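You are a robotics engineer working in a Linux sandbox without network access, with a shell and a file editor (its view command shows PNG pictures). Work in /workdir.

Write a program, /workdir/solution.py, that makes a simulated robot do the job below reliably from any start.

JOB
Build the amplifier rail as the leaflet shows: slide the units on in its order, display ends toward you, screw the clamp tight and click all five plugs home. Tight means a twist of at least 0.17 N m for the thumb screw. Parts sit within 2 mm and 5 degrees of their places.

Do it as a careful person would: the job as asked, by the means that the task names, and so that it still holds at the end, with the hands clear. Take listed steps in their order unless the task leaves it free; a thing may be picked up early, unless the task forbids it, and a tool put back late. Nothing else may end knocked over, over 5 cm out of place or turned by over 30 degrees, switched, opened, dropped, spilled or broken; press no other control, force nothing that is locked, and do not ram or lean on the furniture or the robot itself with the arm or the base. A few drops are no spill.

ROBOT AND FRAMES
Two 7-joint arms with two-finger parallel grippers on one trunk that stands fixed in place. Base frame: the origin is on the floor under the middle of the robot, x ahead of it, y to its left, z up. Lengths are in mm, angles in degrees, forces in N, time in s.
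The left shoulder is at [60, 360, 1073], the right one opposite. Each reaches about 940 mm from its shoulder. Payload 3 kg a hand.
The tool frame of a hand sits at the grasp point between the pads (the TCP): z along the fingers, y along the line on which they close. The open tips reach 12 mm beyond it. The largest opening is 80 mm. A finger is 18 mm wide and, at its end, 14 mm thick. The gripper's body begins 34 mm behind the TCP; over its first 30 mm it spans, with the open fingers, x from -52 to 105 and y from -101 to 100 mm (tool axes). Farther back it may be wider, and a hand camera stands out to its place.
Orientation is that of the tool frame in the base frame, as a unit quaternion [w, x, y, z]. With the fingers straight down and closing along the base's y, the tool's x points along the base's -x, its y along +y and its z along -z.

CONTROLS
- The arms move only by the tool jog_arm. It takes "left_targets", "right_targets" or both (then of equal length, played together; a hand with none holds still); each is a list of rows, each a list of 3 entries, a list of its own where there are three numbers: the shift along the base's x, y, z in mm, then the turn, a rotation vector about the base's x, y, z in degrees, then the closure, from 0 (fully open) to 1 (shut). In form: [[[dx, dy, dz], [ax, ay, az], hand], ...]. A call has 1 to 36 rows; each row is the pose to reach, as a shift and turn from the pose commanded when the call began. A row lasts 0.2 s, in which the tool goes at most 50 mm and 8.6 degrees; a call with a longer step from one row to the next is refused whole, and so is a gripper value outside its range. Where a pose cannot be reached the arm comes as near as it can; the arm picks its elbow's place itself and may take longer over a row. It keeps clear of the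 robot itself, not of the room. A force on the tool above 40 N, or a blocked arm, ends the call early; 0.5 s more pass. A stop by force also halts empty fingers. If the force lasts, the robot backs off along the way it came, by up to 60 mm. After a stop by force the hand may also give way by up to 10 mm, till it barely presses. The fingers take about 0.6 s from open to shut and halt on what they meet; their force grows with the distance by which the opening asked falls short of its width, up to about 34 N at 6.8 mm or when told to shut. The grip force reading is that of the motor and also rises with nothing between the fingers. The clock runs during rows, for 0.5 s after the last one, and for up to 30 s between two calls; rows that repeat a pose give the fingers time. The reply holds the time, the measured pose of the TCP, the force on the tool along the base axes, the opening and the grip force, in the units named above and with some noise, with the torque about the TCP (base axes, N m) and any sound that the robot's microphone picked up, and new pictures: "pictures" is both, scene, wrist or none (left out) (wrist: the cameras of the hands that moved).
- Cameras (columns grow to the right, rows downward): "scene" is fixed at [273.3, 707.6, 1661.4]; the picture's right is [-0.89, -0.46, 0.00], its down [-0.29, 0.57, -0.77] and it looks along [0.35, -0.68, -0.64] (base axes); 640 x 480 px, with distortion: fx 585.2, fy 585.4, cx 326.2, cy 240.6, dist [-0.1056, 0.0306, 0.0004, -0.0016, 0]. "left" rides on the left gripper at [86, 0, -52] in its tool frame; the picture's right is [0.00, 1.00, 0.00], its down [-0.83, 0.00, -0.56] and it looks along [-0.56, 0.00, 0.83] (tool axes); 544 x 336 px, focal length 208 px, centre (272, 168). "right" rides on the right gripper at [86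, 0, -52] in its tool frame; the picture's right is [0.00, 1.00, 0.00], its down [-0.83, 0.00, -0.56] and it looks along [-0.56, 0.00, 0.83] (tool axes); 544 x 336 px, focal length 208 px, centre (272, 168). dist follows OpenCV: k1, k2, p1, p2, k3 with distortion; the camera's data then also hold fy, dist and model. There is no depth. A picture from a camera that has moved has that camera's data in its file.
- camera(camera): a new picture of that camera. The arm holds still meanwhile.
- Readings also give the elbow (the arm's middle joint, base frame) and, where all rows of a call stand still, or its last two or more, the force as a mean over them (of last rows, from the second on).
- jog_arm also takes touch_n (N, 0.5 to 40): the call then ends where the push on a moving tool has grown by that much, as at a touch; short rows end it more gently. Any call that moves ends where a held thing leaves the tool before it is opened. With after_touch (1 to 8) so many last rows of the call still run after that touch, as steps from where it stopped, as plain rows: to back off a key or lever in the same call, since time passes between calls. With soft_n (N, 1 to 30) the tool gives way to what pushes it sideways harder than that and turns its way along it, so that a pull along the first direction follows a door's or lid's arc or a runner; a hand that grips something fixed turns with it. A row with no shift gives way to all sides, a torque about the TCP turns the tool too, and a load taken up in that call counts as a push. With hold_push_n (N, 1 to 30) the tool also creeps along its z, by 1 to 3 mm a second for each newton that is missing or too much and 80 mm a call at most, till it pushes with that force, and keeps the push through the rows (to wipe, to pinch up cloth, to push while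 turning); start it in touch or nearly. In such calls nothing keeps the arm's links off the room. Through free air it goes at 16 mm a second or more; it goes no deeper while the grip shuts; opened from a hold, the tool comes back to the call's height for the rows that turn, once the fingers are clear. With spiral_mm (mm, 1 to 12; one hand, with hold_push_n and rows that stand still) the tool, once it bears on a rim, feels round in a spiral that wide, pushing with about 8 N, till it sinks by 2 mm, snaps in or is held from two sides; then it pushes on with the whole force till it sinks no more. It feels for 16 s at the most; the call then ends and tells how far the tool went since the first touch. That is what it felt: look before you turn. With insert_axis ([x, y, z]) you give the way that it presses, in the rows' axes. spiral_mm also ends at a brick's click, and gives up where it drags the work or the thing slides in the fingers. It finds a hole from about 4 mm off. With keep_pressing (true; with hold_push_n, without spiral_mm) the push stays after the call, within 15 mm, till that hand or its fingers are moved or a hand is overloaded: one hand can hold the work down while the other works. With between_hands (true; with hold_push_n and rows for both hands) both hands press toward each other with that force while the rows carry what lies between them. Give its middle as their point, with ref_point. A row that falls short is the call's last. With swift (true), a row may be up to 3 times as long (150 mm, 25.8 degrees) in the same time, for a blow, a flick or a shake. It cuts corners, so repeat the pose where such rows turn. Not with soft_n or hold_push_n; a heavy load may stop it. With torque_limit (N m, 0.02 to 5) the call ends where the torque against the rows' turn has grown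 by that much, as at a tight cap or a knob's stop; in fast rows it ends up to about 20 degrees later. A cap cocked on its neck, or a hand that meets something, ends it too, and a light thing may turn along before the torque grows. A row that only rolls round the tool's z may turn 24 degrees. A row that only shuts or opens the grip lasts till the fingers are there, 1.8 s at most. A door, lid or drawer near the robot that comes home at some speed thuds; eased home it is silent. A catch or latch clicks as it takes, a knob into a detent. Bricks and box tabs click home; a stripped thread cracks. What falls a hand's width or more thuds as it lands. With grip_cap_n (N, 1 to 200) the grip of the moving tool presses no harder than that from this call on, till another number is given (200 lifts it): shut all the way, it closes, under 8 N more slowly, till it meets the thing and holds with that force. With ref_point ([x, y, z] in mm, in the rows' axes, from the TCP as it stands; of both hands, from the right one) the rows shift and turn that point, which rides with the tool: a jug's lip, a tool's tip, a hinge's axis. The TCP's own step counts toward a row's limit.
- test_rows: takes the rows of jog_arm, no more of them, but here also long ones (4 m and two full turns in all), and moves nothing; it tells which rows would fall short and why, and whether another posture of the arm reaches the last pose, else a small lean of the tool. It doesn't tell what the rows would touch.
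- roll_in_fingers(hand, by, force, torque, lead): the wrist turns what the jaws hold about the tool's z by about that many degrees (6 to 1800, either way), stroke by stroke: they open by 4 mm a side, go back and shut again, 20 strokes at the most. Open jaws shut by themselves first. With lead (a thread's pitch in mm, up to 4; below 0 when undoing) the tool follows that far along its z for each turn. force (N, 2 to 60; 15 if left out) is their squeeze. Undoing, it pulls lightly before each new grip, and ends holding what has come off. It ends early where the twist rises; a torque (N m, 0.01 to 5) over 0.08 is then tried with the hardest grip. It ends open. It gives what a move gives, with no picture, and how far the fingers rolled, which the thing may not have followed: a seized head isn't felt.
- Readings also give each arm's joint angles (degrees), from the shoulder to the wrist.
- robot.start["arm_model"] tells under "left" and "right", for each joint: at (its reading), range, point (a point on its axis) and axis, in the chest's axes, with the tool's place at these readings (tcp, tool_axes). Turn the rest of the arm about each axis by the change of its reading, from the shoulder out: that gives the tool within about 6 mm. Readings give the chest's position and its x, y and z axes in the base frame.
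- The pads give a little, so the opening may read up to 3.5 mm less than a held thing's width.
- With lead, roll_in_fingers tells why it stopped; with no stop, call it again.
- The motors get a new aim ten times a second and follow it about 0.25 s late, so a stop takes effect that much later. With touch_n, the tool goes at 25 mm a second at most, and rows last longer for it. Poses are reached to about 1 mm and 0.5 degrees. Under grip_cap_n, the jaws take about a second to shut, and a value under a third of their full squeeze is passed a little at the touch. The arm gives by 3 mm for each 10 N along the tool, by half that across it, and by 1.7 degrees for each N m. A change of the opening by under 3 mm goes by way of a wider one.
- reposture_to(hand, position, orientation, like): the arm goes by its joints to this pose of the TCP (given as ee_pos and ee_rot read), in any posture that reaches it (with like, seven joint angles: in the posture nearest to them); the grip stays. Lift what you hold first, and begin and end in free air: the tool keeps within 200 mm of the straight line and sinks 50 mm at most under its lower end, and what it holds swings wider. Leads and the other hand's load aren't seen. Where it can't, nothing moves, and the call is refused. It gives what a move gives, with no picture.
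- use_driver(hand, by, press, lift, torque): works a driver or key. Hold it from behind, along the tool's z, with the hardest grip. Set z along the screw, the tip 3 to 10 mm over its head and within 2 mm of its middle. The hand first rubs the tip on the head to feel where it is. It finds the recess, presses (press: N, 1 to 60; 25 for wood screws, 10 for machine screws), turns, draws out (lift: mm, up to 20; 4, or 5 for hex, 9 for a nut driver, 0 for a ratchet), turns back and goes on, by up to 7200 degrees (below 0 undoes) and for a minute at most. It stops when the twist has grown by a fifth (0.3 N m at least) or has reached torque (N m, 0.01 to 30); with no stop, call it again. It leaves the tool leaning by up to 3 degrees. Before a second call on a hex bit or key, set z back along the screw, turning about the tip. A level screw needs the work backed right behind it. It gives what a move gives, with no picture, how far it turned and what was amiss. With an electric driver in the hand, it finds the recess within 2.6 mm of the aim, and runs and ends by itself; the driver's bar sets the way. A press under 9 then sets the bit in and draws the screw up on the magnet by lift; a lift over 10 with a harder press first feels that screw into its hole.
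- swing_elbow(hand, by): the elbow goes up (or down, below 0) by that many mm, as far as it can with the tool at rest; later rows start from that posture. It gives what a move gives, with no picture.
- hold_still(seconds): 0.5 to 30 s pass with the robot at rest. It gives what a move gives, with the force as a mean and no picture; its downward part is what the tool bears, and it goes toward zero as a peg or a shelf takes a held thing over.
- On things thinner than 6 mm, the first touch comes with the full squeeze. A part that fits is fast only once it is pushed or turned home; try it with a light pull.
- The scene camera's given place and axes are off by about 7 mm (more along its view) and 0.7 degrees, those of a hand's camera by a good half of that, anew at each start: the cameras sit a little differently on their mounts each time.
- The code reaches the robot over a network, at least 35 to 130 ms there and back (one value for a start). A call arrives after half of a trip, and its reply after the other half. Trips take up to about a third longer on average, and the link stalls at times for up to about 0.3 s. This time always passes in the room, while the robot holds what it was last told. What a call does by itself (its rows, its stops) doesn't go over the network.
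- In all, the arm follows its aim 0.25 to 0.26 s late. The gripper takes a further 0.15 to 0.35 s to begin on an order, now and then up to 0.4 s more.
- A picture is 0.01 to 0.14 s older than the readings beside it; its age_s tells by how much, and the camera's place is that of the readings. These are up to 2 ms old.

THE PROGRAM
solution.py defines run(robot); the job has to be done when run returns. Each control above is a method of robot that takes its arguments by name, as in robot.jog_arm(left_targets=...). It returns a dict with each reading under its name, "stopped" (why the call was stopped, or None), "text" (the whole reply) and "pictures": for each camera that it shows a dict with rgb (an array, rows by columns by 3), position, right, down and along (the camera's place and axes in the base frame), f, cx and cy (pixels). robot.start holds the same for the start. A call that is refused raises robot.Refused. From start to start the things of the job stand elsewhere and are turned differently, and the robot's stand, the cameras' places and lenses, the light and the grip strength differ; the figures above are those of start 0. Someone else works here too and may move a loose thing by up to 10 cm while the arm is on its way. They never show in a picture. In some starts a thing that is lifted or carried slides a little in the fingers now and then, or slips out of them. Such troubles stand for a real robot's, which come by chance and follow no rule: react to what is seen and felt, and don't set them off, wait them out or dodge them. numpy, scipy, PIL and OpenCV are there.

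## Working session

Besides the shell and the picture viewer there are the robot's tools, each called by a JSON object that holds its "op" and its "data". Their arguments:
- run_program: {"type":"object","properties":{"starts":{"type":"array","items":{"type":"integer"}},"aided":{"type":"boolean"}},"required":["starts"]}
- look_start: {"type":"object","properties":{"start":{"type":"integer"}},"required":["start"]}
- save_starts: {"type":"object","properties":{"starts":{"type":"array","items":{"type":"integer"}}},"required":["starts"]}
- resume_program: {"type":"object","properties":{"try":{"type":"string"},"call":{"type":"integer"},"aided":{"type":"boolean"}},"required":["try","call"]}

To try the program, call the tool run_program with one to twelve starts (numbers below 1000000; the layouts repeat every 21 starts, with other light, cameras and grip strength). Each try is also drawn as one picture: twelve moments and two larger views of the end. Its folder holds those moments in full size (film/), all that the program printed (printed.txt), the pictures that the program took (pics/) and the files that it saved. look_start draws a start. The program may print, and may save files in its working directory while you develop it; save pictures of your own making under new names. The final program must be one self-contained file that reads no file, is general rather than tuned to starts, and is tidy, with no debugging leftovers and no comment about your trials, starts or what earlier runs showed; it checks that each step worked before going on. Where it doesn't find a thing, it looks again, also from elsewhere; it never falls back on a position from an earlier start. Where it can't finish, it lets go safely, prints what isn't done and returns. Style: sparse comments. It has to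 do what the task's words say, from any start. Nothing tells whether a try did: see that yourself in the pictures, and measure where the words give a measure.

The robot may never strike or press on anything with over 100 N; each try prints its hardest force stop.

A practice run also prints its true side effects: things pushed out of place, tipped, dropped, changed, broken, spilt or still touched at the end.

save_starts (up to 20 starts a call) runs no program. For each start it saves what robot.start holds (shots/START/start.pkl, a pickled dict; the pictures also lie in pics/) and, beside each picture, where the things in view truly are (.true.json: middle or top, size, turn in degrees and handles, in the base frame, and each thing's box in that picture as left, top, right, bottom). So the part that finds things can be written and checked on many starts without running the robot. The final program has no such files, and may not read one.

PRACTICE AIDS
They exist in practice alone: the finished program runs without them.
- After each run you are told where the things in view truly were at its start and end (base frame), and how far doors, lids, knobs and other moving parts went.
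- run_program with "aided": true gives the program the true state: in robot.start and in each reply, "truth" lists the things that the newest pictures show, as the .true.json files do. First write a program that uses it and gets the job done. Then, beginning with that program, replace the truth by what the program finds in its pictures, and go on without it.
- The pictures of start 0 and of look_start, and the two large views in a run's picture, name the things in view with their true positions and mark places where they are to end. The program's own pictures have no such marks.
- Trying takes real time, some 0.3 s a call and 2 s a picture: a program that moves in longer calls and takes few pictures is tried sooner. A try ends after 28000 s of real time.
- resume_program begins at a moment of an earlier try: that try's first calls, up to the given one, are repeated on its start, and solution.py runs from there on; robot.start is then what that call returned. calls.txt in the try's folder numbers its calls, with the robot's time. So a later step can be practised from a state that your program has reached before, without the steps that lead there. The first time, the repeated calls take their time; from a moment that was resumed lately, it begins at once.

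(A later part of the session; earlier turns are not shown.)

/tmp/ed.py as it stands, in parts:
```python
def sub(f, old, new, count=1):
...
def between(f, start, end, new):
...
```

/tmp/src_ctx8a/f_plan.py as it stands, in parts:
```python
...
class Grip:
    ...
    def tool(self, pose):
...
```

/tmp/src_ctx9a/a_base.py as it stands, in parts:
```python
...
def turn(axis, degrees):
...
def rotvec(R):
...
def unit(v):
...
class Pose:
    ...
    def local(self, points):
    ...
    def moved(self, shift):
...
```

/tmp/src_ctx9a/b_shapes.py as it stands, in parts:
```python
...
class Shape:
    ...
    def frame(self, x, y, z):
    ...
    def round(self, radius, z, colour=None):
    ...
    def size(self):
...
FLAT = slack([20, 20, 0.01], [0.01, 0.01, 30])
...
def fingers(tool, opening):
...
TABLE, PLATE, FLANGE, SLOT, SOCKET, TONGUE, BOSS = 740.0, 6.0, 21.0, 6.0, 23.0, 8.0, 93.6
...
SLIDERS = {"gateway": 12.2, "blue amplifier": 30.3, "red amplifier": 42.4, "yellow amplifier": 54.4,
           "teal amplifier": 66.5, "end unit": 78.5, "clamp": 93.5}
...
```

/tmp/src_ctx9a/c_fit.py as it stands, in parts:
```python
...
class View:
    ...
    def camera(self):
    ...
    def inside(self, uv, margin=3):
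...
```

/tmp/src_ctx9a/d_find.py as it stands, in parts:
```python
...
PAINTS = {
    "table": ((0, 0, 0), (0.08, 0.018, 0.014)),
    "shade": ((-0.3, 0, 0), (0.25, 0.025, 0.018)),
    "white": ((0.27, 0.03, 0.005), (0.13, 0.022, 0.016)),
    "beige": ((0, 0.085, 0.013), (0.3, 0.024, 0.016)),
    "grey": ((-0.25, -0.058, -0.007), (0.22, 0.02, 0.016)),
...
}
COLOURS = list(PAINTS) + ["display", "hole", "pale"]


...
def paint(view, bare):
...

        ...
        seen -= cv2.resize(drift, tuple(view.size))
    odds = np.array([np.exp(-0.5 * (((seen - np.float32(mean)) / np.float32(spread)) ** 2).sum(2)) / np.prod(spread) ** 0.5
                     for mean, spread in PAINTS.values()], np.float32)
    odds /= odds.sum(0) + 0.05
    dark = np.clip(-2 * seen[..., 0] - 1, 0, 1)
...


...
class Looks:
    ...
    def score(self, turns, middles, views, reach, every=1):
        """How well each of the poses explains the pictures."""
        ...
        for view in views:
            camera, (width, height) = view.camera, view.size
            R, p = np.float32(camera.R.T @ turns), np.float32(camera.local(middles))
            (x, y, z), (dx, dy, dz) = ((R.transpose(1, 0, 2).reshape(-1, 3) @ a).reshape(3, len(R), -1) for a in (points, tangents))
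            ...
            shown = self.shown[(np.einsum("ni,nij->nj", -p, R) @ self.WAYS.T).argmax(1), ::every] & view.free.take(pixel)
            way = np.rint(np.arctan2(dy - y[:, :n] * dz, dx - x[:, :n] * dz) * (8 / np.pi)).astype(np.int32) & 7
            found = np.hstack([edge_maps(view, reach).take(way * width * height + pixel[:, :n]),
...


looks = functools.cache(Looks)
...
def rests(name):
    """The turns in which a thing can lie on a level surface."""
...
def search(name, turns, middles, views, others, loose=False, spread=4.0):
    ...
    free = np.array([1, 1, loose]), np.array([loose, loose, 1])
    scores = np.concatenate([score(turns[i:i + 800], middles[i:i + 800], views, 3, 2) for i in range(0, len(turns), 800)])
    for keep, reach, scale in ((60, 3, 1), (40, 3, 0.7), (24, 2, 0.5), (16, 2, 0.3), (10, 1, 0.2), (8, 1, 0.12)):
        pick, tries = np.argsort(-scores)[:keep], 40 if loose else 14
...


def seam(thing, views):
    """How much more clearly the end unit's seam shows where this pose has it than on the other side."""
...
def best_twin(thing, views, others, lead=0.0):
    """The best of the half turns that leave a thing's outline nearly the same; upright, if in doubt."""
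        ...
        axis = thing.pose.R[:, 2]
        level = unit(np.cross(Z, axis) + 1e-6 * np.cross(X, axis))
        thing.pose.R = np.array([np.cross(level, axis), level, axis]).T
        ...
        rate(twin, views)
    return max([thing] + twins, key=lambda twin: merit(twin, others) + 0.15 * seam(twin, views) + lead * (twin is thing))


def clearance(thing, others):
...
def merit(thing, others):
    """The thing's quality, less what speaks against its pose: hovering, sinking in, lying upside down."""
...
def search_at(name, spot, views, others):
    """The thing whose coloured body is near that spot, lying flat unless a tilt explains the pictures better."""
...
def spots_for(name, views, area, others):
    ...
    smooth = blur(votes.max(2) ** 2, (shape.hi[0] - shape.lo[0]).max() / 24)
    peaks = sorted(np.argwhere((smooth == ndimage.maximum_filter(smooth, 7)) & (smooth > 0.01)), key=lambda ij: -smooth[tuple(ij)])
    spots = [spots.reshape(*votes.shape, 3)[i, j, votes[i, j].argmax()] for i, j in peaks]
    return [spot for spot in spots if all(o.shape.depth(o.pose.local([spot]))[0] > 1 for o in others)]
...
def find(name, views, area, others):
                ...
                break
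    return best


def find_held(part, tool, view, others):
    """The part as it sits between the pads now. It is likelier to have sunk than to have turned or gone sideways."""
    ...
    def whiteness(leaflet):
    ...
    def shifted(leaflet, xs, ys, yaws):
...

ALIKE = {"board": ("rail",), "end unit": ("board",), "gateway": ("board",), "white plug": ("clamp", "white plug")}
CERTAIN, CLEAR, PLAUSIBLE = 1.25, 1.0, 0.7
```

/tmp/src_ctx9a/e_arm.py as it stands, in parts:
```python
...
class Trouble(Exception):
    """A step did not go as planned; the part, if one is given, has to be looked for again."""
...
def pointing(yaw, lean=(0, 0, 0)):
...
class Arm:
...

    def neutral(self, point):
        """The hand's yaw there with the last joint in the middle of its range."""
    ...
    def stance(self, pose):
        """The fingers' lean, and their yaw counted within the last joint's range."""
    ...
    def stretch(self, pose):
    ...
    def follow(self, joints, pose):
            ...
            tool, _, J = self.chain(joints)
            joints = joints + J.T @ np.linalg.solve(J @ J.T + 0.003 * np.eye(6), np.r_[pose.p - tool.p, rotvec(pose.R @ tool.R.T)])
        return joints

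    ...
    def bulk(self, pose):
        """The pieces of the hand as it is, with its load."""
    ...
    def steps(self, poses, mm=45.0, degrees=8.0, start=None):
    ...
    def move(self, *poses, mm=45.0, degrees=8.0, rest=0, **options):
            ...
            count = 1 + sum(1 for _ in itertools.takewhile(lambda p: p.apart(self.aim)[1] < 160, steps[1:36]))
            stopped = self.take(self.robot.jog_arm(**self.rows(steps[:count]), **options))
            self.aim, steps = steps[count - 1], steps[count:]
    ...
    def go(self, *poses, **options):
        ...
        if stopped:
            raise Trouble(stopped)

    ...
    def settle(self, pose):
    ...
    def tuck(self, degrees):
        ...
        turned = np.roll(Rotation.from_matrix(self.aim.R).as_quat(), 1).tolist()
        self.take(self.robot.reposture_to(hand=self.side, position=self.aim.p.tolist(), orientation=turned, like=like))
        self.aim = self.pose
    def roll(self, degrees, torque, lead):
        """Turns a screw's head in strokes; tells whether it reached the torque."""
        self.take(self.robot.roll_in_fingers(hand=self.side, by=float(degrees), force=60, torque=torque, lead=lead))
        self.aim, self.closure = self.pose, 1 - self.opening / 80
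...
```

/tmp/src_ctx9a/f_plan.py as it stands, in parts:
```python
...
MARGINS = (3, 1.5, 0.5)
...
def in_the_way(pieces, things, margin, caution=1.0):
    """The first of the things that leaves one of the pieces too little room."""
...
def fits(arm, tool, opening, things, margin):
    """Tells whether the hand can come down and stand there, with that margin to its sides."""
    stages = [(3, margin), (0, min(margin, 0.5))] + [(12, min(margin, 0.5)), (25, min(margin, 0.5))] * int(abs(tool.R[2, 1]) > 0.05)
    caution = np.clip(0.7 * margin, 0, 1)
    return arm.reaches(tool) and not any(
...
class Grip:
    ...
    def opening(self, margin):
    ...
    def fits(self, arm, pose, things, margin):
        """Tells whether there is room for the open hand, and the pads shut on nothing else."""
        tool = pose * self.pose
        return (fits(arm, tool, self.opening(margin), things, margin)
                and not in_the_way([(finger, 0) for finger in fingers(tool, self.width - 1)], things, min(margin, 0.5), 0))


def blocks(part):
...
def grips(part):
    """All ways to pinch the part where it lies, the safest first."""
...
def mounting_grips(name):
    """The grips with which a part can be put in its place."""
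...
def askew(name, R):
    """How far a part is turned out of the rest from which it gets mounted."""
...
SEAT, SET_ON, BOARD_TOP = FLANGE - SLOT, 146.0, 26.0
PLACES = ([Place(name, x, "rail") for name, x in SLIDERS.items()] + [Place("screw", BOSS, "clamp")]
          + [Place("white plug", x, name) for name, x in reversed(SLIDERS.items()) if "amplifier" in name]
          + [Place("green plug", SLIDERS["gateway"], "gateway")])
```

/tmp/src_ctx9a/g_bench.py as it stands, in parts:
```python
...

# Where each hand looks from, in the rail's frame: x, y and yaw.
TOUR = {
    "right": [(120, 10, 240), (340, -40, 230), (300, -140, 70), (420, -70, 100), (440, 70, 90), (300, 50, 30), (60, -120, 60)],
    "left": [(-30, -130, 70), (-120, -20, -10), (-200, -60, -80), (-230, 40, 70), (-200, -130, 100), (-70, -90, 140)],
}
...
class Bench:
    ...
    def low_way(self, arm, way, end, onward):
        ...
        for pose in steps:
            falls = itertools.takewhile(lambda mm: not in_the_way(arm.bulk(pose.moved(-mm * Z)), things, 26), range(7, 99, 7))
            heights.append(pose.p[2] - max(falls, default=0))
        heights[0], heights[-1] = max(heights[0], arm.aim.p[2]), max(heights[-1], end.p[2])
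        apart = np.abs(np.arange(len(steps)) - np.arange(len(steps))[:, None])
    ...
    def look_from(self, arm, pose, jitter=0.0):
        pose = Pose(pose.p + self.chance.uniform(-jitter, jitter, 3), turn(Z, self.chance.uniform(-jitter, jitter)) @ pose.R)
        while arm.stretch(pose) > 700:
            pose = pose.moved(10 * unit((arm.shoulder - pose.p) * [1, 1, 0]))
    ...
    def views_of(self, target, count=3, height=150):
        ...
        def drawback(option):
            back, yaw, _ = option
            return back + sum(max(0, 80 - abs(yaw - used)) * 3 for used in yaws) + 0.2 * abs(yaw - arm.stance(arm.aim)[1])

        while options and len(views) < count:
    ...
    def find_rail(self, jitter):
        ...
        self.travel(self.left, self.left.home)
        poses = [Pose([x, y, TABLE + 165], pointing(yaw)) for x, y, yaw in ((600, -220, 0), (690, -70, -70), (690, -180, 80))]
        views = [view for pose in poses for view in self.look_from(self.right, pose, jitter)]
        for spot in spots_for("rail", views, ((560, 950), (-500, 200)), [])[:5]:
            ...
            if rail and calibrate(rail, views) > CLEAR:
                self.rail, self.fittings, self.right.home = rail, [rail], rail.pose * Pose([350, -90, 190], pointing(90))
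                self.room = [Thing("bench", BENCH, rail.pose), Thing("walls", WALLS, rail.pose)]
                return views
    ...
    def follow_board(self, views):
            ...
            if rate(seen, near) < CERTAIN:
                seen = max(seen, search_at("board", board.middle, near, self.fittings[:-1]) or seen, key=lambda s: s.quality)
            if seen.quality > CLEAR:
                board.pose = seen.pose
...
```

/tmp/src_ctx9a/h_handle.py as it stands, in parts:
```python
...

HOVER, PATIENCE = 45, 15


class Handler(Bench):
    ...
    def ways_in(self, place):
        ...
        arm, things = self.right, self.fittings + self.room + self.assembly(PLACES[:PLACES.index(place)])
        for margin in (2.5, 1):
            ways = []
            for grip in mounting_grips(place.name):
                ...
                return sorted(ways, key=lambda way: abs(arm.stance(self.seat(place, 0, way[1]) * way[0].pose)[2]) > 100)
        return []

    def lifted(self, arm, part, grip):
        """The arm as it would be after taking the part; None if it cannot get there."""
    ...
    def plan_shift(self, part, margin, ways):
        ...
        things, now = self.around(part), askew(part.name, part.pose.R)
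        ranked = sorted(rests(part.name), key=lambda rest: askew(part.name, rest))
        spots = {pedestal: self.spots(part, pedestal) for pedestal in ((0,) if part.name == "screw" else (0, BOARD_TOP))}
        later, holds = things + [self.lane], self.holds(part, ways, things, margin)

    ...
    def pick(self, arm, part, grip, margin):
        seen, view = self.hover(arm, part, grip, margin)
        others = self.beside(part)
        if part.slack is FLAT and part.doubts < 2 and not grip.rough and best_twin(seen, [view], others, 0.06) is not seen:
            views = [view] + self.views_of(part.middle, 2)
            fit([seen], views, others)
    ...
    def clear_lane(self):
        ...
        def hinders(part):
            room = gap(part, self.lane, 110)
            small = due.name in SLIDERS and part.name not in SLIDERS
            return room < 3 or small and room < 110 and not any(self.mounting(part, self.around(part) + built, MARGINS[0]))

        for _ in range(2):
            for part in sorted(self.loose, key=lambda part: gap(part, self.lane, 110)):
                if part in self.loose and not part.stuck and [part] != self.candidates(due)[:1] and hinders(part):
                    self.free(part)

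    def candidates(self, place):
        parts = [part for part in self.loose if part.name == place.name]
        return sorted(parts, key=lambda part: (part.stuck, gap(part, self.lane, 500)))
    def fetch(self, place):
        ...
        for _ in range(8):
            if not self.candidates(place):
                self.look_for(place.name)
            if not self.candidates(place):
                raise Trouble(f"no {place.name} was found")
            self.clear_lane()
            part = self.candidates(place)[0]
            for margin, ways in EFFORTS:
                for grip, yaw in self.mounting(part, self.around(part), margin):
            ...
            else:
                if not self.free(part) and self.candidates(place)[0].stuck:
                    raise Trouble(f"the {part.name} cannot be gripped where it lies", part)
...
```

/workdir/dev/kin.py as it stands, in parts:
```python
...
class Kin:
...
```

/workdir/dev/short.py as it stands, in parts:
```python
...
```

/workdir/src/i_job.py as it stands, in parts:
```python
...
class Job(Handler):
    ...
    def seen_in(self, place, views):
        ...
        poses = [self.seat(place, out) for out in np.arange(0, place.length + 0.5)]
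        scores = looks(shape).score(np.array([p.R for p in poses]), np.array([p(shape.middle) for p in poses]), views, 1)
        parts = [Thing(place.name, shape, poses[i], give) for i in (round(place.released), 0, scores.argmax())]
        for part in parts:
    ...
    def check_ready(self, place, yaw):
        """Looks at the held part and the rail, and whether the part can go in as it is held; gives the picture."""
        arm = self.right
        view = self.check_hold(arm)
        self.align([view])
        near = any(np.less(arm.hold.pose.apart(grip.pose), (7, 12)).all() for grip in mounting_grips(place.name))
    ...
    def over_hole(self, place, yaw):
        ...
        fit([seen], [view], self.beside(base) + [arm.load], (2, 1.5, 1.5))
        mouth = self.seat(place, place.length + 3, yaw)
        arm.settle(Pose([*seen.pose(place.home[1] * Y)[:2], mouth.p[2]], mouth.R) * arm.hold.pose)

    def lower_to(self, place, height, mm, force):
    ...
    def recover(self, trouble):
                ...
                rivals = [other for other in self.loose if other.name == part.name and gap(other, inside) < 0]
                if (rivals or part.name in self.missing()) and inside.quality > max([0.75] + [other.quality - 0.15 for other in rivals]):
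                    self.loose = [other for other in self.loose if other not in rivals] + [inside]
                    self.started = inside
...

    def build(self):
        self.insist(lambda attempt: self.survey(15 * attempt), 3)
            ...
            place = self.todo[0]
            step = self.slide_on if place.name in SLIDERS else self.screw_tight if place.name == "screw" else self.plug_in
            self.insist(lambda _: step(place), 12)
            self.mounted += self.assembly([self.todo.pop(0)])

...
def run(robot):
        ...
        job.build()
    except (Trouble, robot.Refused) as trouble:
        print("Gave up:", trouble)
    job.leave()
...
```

```bash
cd /workdir/dev; python - <<'E'
from ed import *
f='d_find.py'
sub(f,'''    odds = np.array([np.exp(-0.5 * (((seen - np.float32(mean)) / np.float32(spread)) ** 2).sum(2)) / np.prod(spread) ** 0.5
                     for mean, spread in PAINTS.values()], np.float32)
''','''    odds = np.array([np.exp(-0.5 * (((seen - mean) / spread) ** 2).sum(2)) / np.prod(spread) ** 0.5
                     for mean, spread in np.float32(list(PAINTS.values()))])
''')
between(f,"            camera, (width, height) = view.camera, view.size\n","            way = np.rint(",
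'''            camera, (width, height), (cx, cy) = view.camera, view.size.tolist(), view.centre.tolist()
            R, p = np.float32(camera.R.T @ turns), np.float32(camera.local(middles))
            rows = R.transpose(1, 0, 2).reshape(-1, 3)
            (x, y, z), (dx, dy, dz) = ((rows @ a).reshape(3, len(R), -1) for a in (points, tangents))
            z = np.maximum(z + p[:, 2:], 1)
            x, y = (x + p[:, :1]) / z, (y + p[:, 1:2]) / z
            u = np.clip(x * view.f + cx + 0.5, 0, width - 1).astype(np.int32)
            v = np.clip(y * view.f + cy + 0.5, 0, height - 1).astype(np.int32)
            pixel, side = v * width + u, (np.einsum("ni,nij->nj", -p, R) @ self.WAYS.T).argmax(1)
            shown = self.shown[side, ::every] & view.free.take(pixel)
''')
sub(f,'''    scores = np.concatenate([score(turns[i:i + 800], middles[i:i + 800], views, 3, 2) for i in range(0, len(turns), 800)])
''','''    batches = [slice(i, i + 800) for i in range(0, len(turns), 800)]
    scores = np.concatenate([score(turns[batch], middles[batch], views, 3, 2) for batch in batches])
''')
sub(f,'''    return max([thing] + twins, key=lambda twin: merit(twin, others) + 0.15 * seam(twin, views) + lead * (twin is thing))
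''','''    return max([thing] + twins,
               key=lambda twin: merit(twin, others) + 0.15 * seam(twin, views) + lead * (twin is thing))
''')
sub(f,"level = unit(np.cross(Z, axis) + 1e-6 * np.cross(X, axis))","level = unit(np.cross(Z if abs(axis[2]) < 0.99 else -X, axis))")
sub(f,'''    peaks = sorted(np.argwhere((smooth == ndimage.maximum_filter(smooth, 7)) & (smooth > 0.01)), key=lambda ij: -smooth[tuple(ij)])
''','''    peaks = np.argwhere((smooth == ndimage.maximum_filter(smooth, 7)) & (smooth > 0.01))
    peaks = sorted(peaks, key=lambda peak: -smooth[tuple(peak)])
''')
between(f,"    for _ in range(2):\n        best = max(shifted(","    return best\n\n\nALIKE",
'''    for _ in range(2):
        panels = shifted(best, 100.5 * np.arange(-2, 3), [0], [0])
        best = max(panels, key=lambda thing: thing.support + whiteness(thing))
        for shifts in (([0], range(-12, 13, 4), (-2, 0, 2)), (range(-20, 21, 5), [0], [0]),
                       ([0], (-8, 0, 8), (-1, 0, 1))):
            best = max(shifted(best, *shifts), key=lambda thing: thing.support)
''')
tail='''

ALIKE = {"board": ("rail",), "end unit": ("board",), "gateway": ("board",), "white plug": ("clamp", "white plug")}
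CERTAIN, CLEAR, PLAUSIBLE = 1.25, 1.0, 0.7
'''
sub(f,tail,'')
sub(f,'''COLOURS = list(PAINTS) + ["display", "hole", "pale"]
''','''COLOURS = list(PAINTS) + ["display", "hole", "pale"]
'''+tail.lstrip('\n'))

f='e_arm.py'
sub(f,'''            joints = joints + J.T @ np.linalg.solve(J @ J.T + 0.003 * np.eye(6), np.r_[pose.p - tool.p, rotvec(pose.R @ tool.R.T)])
''','''            step = np.r_[pose.p - tool.p, rotvec(pose.R @ tool.R.T)]
            joints = joints + J.T @ np.linalg.solve(J @ J.T + 0.003 * np.eye(6), step)
''')
sub(f,'''    def neutral(self, point):''','''    def call(self, control, **arguments):
        try:
            return self.take(control(**arguments))
        except self.robot.Refused as refusal:
            raise Trouble(f"a move was refused: {refusal}") from None

    def neutral(self, point):''')
sub(f,"self.take(self.robot.jog_arm(**self.rows(steps[:count]), **options))","self.call(self.robot.jog_arm, **self.rows(steps[:count]), **options)")
sub(f,"self.take(self.robot.reposture_to(hand=self.side, position=self.aim.p.tolist(), orientation=turned, like=like))","self.call(self.robot.reposture_to, hand=self.side, position=self.aim.p.tolist(), orientation=turned, like=like)")
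sub(f,"self.take(self.robot.roll_in_fingers(hand=self.side, by=float(degrees), force=60, torque=torque, lead=lead))","self.call(self.robot.roll_in_fingers, hand=self.side, by=float(degrees), force=60, torque=torque, lead=lead)")
sub(f,"raise Trouble(stopped)",'raise Trouble(stopped.split(";")[0])')

f='f_plan.py'
sub(f,'''    stages = [(3, margin), (0, min(margin, 0.5))] + [(12, min(margin, 0.5)), (25, min(margin, 0.5))] * int(abs(tool.R[2, 1]) > 0.05)
''','''    heights = (0, 12, 25) if abs(tool.R[2, 1]) > 0.05 else (0,)
    stages = [(3, margin)] + [(mm, min(margin, 0.5)) for mm in heights]
''')
sub(f,'''        tool = pose * self.pose
        return (fits(arm, tool, self.opening(margin), things, margin)
                and not in_the_way([(finger, 0) for finger in fingers(tool, self.width - 1)], things, min(margin, 0.5), 0))
''','''        tool = pose * self.pose
        if not fits(arm, tool, self.opening(margin), things, margin):
            return False
        return not in_the_way([(finger, 0) for finger in fingers(tool, self.width - 1)], things, min(margin, 0.5), 0)
''')

f='g_bench.py'
sub(f,'''# Where each hand looks from, in the rail's frame: x, y and yaw.
TOUR = {
    "right": [(120, 10, 240), (340, -40, 230), (300, -140, 70), (420, -70, 100), (440, 70, 90), (300, 50, 30), (60, -120, 60)],
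''','''# Where the hands look from (x, y, yaw): for the rail in the base frame, then for the parts in the rail's frame.
FIRST_LOOKS = [(600, -220, 0), (690, -70, -70), (690, -180, 80), (600, -330, 30), (600, 20, -50)]
TOUR = {
    "right": [(120, 10, 240), (340, -40, 230), (300, -140, 70), (420, -70, 100), (440, 70, 90), (300, 50, 30),
              (60, -120, 60)],
''')
sub(f,'''            falls = itertools.takewhile(lambda mm: not in_the_way(arm.bulk(pose.moved(-mm * Z)), things, 26), range(7, 99, 7))
''','''            falls = itertools.takewhile(lambda mm: not in_the_way(arm.bulk(pose.moved(-mm * Z)), things, 26),
                                        range(7, 99, 7))
''')
sub(f,'''        pose = Pose(pose.p + self.chance.uniform(-jitter, jitter, 3), turn(Z, self.chance.uniform(-jitter, jitter)) @ pose.R)
''','''        *shift, yaw = self.chance.uniform(-jitter, jitter, 4)
        pose = Pose(pose.p + shift, turn(Z, yaw) @ pose.R)
''')
sub(f,'''            return back + sum(max(0, 80 - abs(yaw - used)) * 3 for used in yaws) + 0.2 * abs(yaw - arm.stance(arm.aim)[1])
''','''            sameness = sum(max(0, 80 - abs(yaw - used)) for used in yaws)
            return back + 3 * sameness + 0.2 * abs(yaw - arm.stance(arm.aim)[1])
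''')
sub(f,'''        poses = [Pose([x, y, TABLE + 165], pointing(yaw)) for x, y, yaw in ((600, -220, 0), (690, -70, -70), (690, -180, 80))]
''','''        poses = [Pose([x, y, TABLE + 165], pointing(yaw)) for x, y, yaw in FIRST_LOOKS[:5 if jitter else 3]]
''')
sub(f,'''                self.rail, self.fittings, self.right.home = rail, [rail], rail.pose * Pose([350, -90, 190], pointing(90))
''','''                self.rail, self.fittings = rail, [rail]
                self.right.home = rail.pose * Pose([350, -90, 190], pointing(90))
''')
sub(f,'''                seen = max(seen, search_at("board", board.middle, near, self.fittings[:-1]) or seen, key=lambda s: s.quality)
''','''                rival = search_at("board", board.middle, near, self.fittings[:-1])
                seen = rival if rival and rival.quality > seen.quality else seen
''')

f='h_handle.py'
between(f,"        for margin in (2.5, 1):\n            ways = []","        return []\n\n    def lifted",
'''
        def passes(grip, yaw, margin):
            ends = [self.seat(place, out, yaw) for out in (place.released, place.length)]
            return all(grip.fits(arm, end, things, margin) and arm.stretch(end * grip.pose) < 702 for end in ends)

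        def twist(way):
            grip, yaw = way
            return abs(arm.stance(self.seat(place, 0, yaw) * grip.pose)[2])

        for margin in (2.5, 1):
            options = [[(grip, yaw) for yaw in place.yaws if passes(grip, yaw, margin)]
                       for grip in mounting_grips(place.name)]
            if any(options):
                return sorted((min(ways, key=twist) for ways in options if ways), key=lambda way: twist(way) > 100)
''')
sub(f,'''        ranked = sorted(rests(part.name), key=lambda rest: askew(part.name, rest))
        spots = {pedestal: self.spots(part, pedestal) for pedestal in ((0,) if part.name == "screw" else (0, BOARD_TOP))}
''','''        screw = part.name == "screw"
        ranked = sorted(rests(part.name) + [TOPPLING] * (screw and now > 80), key=lambda rest: askew(part.name, rest))
        spots = {pedestal: self.spots(part, pedestal) for pedestal in ((0,) if screw else (0, BOARD_TOP))}
''')
sub(f,"HOVER, PATIENCE = 45, 15\n","HOVER, PATIENCE = 45, 15\nTOPPLING = turn(Y, 135)  # a screw that stood on its head falls over from here\n")
sub(f,'''        others = self.beside(part)
        if part.slack is FLAT and part.doubts < 2 and not grip.rough and best_twin(seen, [view], others, 0.06) is not seen:
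''','''        others, matters = self.beside(part), part.slack is FLAT and not grip.rough
        if matters and part.doubts < 2 and best_twin(seen, [view], others, 0.06) is not seen:
''')
sub(f,'''            small = due.name in SLIDERS and part.name not in SLIDERS
            return room < 3 or small and room < 110 and not any(self.mounting(part, self.around(part) + built, MARGINS[0]))
''','''            at_risk = due.name in SLIDERS and part.name not in SLIDERS and room < 110
            return room < 3 or at_risk and not any(self.mounting(part, self.around(part) + built, MARGINS[0]))
''')
between(f,"            if not self.candidates(place):\n                self.look_for","            part = self.candidates(place)[0]\n",
'''            if not self.candidates(place):
                self.look_for(place.name)
            self.clear_lane()
            if not self.candidates(place):
                raise Trouble(f"no {place.name} was found")
''')
sub(f,"if not self.free(part) and self.candidates(place)[0].stuck:","if not self.free(part) and all(other.stuck for other in self.candidates(place)):")

f='i_job.py'
sub(f,'''        scores = looks(shape).score(np.array([p.R for p in poses]), np.array([p(shape.middle) for p in poses]), views, 1)
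''','''        turns, middles = np.array([pose.R for pose in poses]), np.array([pose(shape.middle) for pose in poses])
        scores = looks(shape).score(turns, middles, views, 1)
''')
sub(f,'''        arm = self.right
        arm.settle(self.seat(place, place.length + (5 if place.name == "screw" else 13), yaw) * arm.hold.pose)
''','''        arm, high = self.right, 5 if place.name == "screw" else 13
        arm.settle(self.seat(place, place.length + high, yaw) * arm.hold.pose)
''')
sub(f,'''        mouth = self.seat(place, place.length + 3, yaw)
        arm.settle(Pose([*seen.pose(place.home[1] * Y)[:2], mouth.p[2]], mouth.R) * arm.hold.pose)
''','''        for height in (high, 3):
            mouth = self.seat(place, place.length + height, yaw)
            arm.settle(Pose([*seen.pose(place.home[1] * Y)[:2], mouth.p[2]], mouth.R) * arm.hold.pose)
''')
sub(f,'''                if (rivals or part.name in self.missing()) and inside.quality > max([0.75] + [other.quality - 0.15 for other in rivals]):
''','''                needed = max([0.75] + [other.quality - 0.15 for other in rivals])
                if (rivals or part.name in self.missing()) and inside.quality > needed:
''')
sub(f,'''            step = self.slide_on if place.name in SLIDERS else self.screw_tight if place.name == "screw" else self.plug_in
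            self.insist(lambda _: step(place), 12)
''','''            self.insist(lambda _: self.mount(place), 12)
''')
sub(f,'''    def build(self):''','''    def mount(self, place):
        if place.name in SLIDERS:
            self.slide_on(place)
        elif place.name == "screw":
            self.screw_tight(place)
        else:
            self.plug_in(place)

    def build(self):''')
sub(f,"    except (Trouble, robot.Refused) as trouble:\n","    except Exception as trouble:\n")
E
cd ..; awk 'length>120 {print FILENAME":"FNR": "$0}' src/*.py; ./build.sh dev/hook.py; cd dev; export OMP_NUM_THREADS=1 OPENBLAS_NUM_THREADS=1; cat kin.py | head -50 | cut -c1-200
```

```text
2111 solution.py
"""kinematic stand-in for the robot: arms follow rows by the program's own arm model"""
from dv import *
import copy
class Kin:
    class Refused(Exception): pass
    def __init__(s,n):
        s.start=pickle.load(open(f'/workdir/shots/{n%21}/start.pkl','rb')); s.clock=0; s.trace=[]; s.tucks=0; s.calls=0
        s.arms={k:Arm(s,k) for k in('left','right')}; s.q={k:a.joints.copy() for k,a in s.arms.items()}; s.aim={k:a.pose for k,a in s.arms.items()}; s.w={k:80. for k in s.arms}; s.watch=None
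    def reply(s,text='snap rose to the torque'):
        out={'text':text,'stopped':None,'clock':s.clock}
        for k,a in s.arms.items():
            p=s.aim[k]; tool,pl,_=a.chain(s.q[k])
            if tool.apart(p)[0]>8: p=tool
            out.update({k+'_ee_pos':p.p,k+'_ee_rot':np.roll(Rotation.from_matrix(p.R).as_quat(),1),k+'_contact_force':[0,0,0],k+'_grip_width':s.w[k],k+'_joint angles':s.q[k],k+'_elbow':pl[3]})
        return out
    def jog_arm(s,left_targets=None,right_targets=None,**o):
        k='left' if left_targets else 'right'; rows=left_targets or right_targets; a=s.arms[k]; p0=last=s.aim[k]; s.calls+=1
        assert len(rows)<=36
        for d,r,c in rows:
            p=Pose(p0.p+d,turn(r,1)@p0.R); mm,dg=p.apart(last); assert mm<=50 and dg<=8.6,(mm,dg)
            n=3 if mm>20 or dg>4 else 1
            for f in np.arange(1,n+1)/n: s.q[k]=a.follow(s.q[k],Pose(last.p+f*(p.p-last.p),turn(rotvec(p.R@last.R.T),f)@last.R))
            last=p; s.w[k]=80*(1-c); s.clock+=.2
            if s.watch: s.watch(k,s.q[k],p)
        s.aim[k]=last; s.clock+=.6; return s.reply()
    def reposture_to(s,hand,position,orientation,like):
        s.aim[hand]=Pose(position,Rotation.from_quat(np.roll(orientation,-1)).as_matrix()); s.q[hand]=s.arms[hand].follow(np.array(like),s.aim[hand]); s.tucks+=1; s.clock+=1.5
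        if s.watch: s.watch(hand,s.q[hand],s.aim[hand])
        return s.reply()
    def roll_in_fingers(s,hand,**o):
        a=s.arms[hand]; p0=s.aim[hand]
        return s.reply()
def resume(S,i,n):
    s=S[i]; r=Kin(n); j=Job(r); mk=lambda k:[Thing(a,SHAPES[a],Pose(p,R)) for a,p,R in s[k]]
    j.fittings,j.mounted,j.loose=mk('fittings'),mk('mounted'),mk('loose'); j.rail=j.fittings[0]
    j.room=[Thing("bench", BENCH, j.rail.pose), Thing("walls", WALLS, j.rail.pose)]; j.todo=PLACES[len(j.mounted):]
    j.right.home=j.rail.pose * Pose([350, -90, 190], pointing(90))
    j.left.go(j.left.home)
    h=s['hand']; r.q[h]=s['joints']; r.aim[h]=Pose(s['tcp'],s['R']); r.w[h]=s['opening']; a=getattr(j,h); a.take(r.reply()); a.aim=a.pose; a.closure=1-s['opening']/80
    return j,r
```

```bash
cd /workdir/dev; export OMP_NUM_THREADS=1 OPENBLAS_NUM_THREADS=1; cat >> hook.py <<'E'
_build = Job.build
def build(self):
    try: _build(self)
    except Exception as e:
        if not isinstance(e, Trouble): print(traceback.format_exc()[-600:])
        raise
Job.build = build
E
cat > t42.py <<'E'
from sim import *
for n in map(int,sys.argv[1:]):
    j=Sim(n,0); j.survey(0); p=[p for p in j.loose if p.name=='screw'][0]
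    j.loose=[p]; j.mounted=j.assembly(PLACES[:7]); j.todo=PLACES[7:]
    xy=j.rail.pose([[250,-60,0],[-60,-110,0],[-200,0,0],[100,-100,0],[400,50,0]][n%5])[:2]
    p.pose=lying('screw',xy,turn(Z,37)@turn(Y,180)).pose; best_twin(p,[],[]); t=time.time()
    plan=j.plan_shift(p,3,grips(p))
    print(n,j.d(p),plan and (plan[0].side,plan[1].pose.p.round(1),(p.pose*plan[1].pose).R[:,2].round(2),'->',(plan[2]*plan[1].pose).R[:,2].round(2),j.rail.pose.local((plan[2]*plan[1].pose).p).round(),askew('screw',plan[2].R)),'%.0fs'%(time.time()-t))
E
(python t42.py 0 1 2 3 4 &  python sim.py 18 2 5 | python short.py; wait)
```

```text
0 scr[250, -60, 29]/101 ('right', array([ 0.,  0., 29.]), array([ 0.,  0., -1.]), '->', array([-0.35, -0.61, -0.71]), array([255., -75.,  29.]), 56.39999999999999) 0s
1 scr[-60, -110, 29]/101 ('right', array([ 0.,  0., 29.]), array([ 0.,  0., -1.]), '->', array([-0.12, -0.7 , -0.71]), array([ -30., -135.,   29.]), 56.39999999999999) 0s
2 scr[-200, 0, 29]/101 ('left', array([ 2.5,  0. , 17. ]), array([ 0.26,  0.  , -0.97]), '->', array([ 0.09, -0.49, -0.87]), array([ -10., -152.,   36.]), 56.39999999999999) 0s
3 scr[100, -100, 29]/101 ('right', array([ 0.,  0., 29.]), array([ 0.,  0., -1.]), '->', array([-0.35, -0.61, -0.71]), array([ 105., -150.,   29.]), 56.39999999999999) 0s
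4 scr[400, 50, 29]/101 ('right', array([ 0.,  0., 29.]), array([ 0.,  0., -1.]), '->', array([ 0.35, -0.61, -0.71]), array([405.,   0.,  29.]), 56.39999999999999) 0s
18 33s longest 2s sim 639s tucks 4 links 16 8 shifts SHIFT r whi[-56, -20, 5]/90 m1.5 lean0 ROUGH->whi[0, -150, 5]/90 | SHIFT l scr[-172, 82, 9]/0 m1.5 lean30 ROUGH->scr[135, -150, 9]/0
2 32s longest 6s sim 601s tucks 3 links 16 7 shifts SHIFT r whi[-2, 85, 12]/0 m1.5 lean30 ROUGH->whi[435, 30, 12]/0 | SHIFT r scr[-72, -117, 9]/0 m1.5 lean0 ROUGH->scr[285, -150, 9]/0
5 27s longest 1s sim 561s tucks 3 links 26 5 shifts 
```

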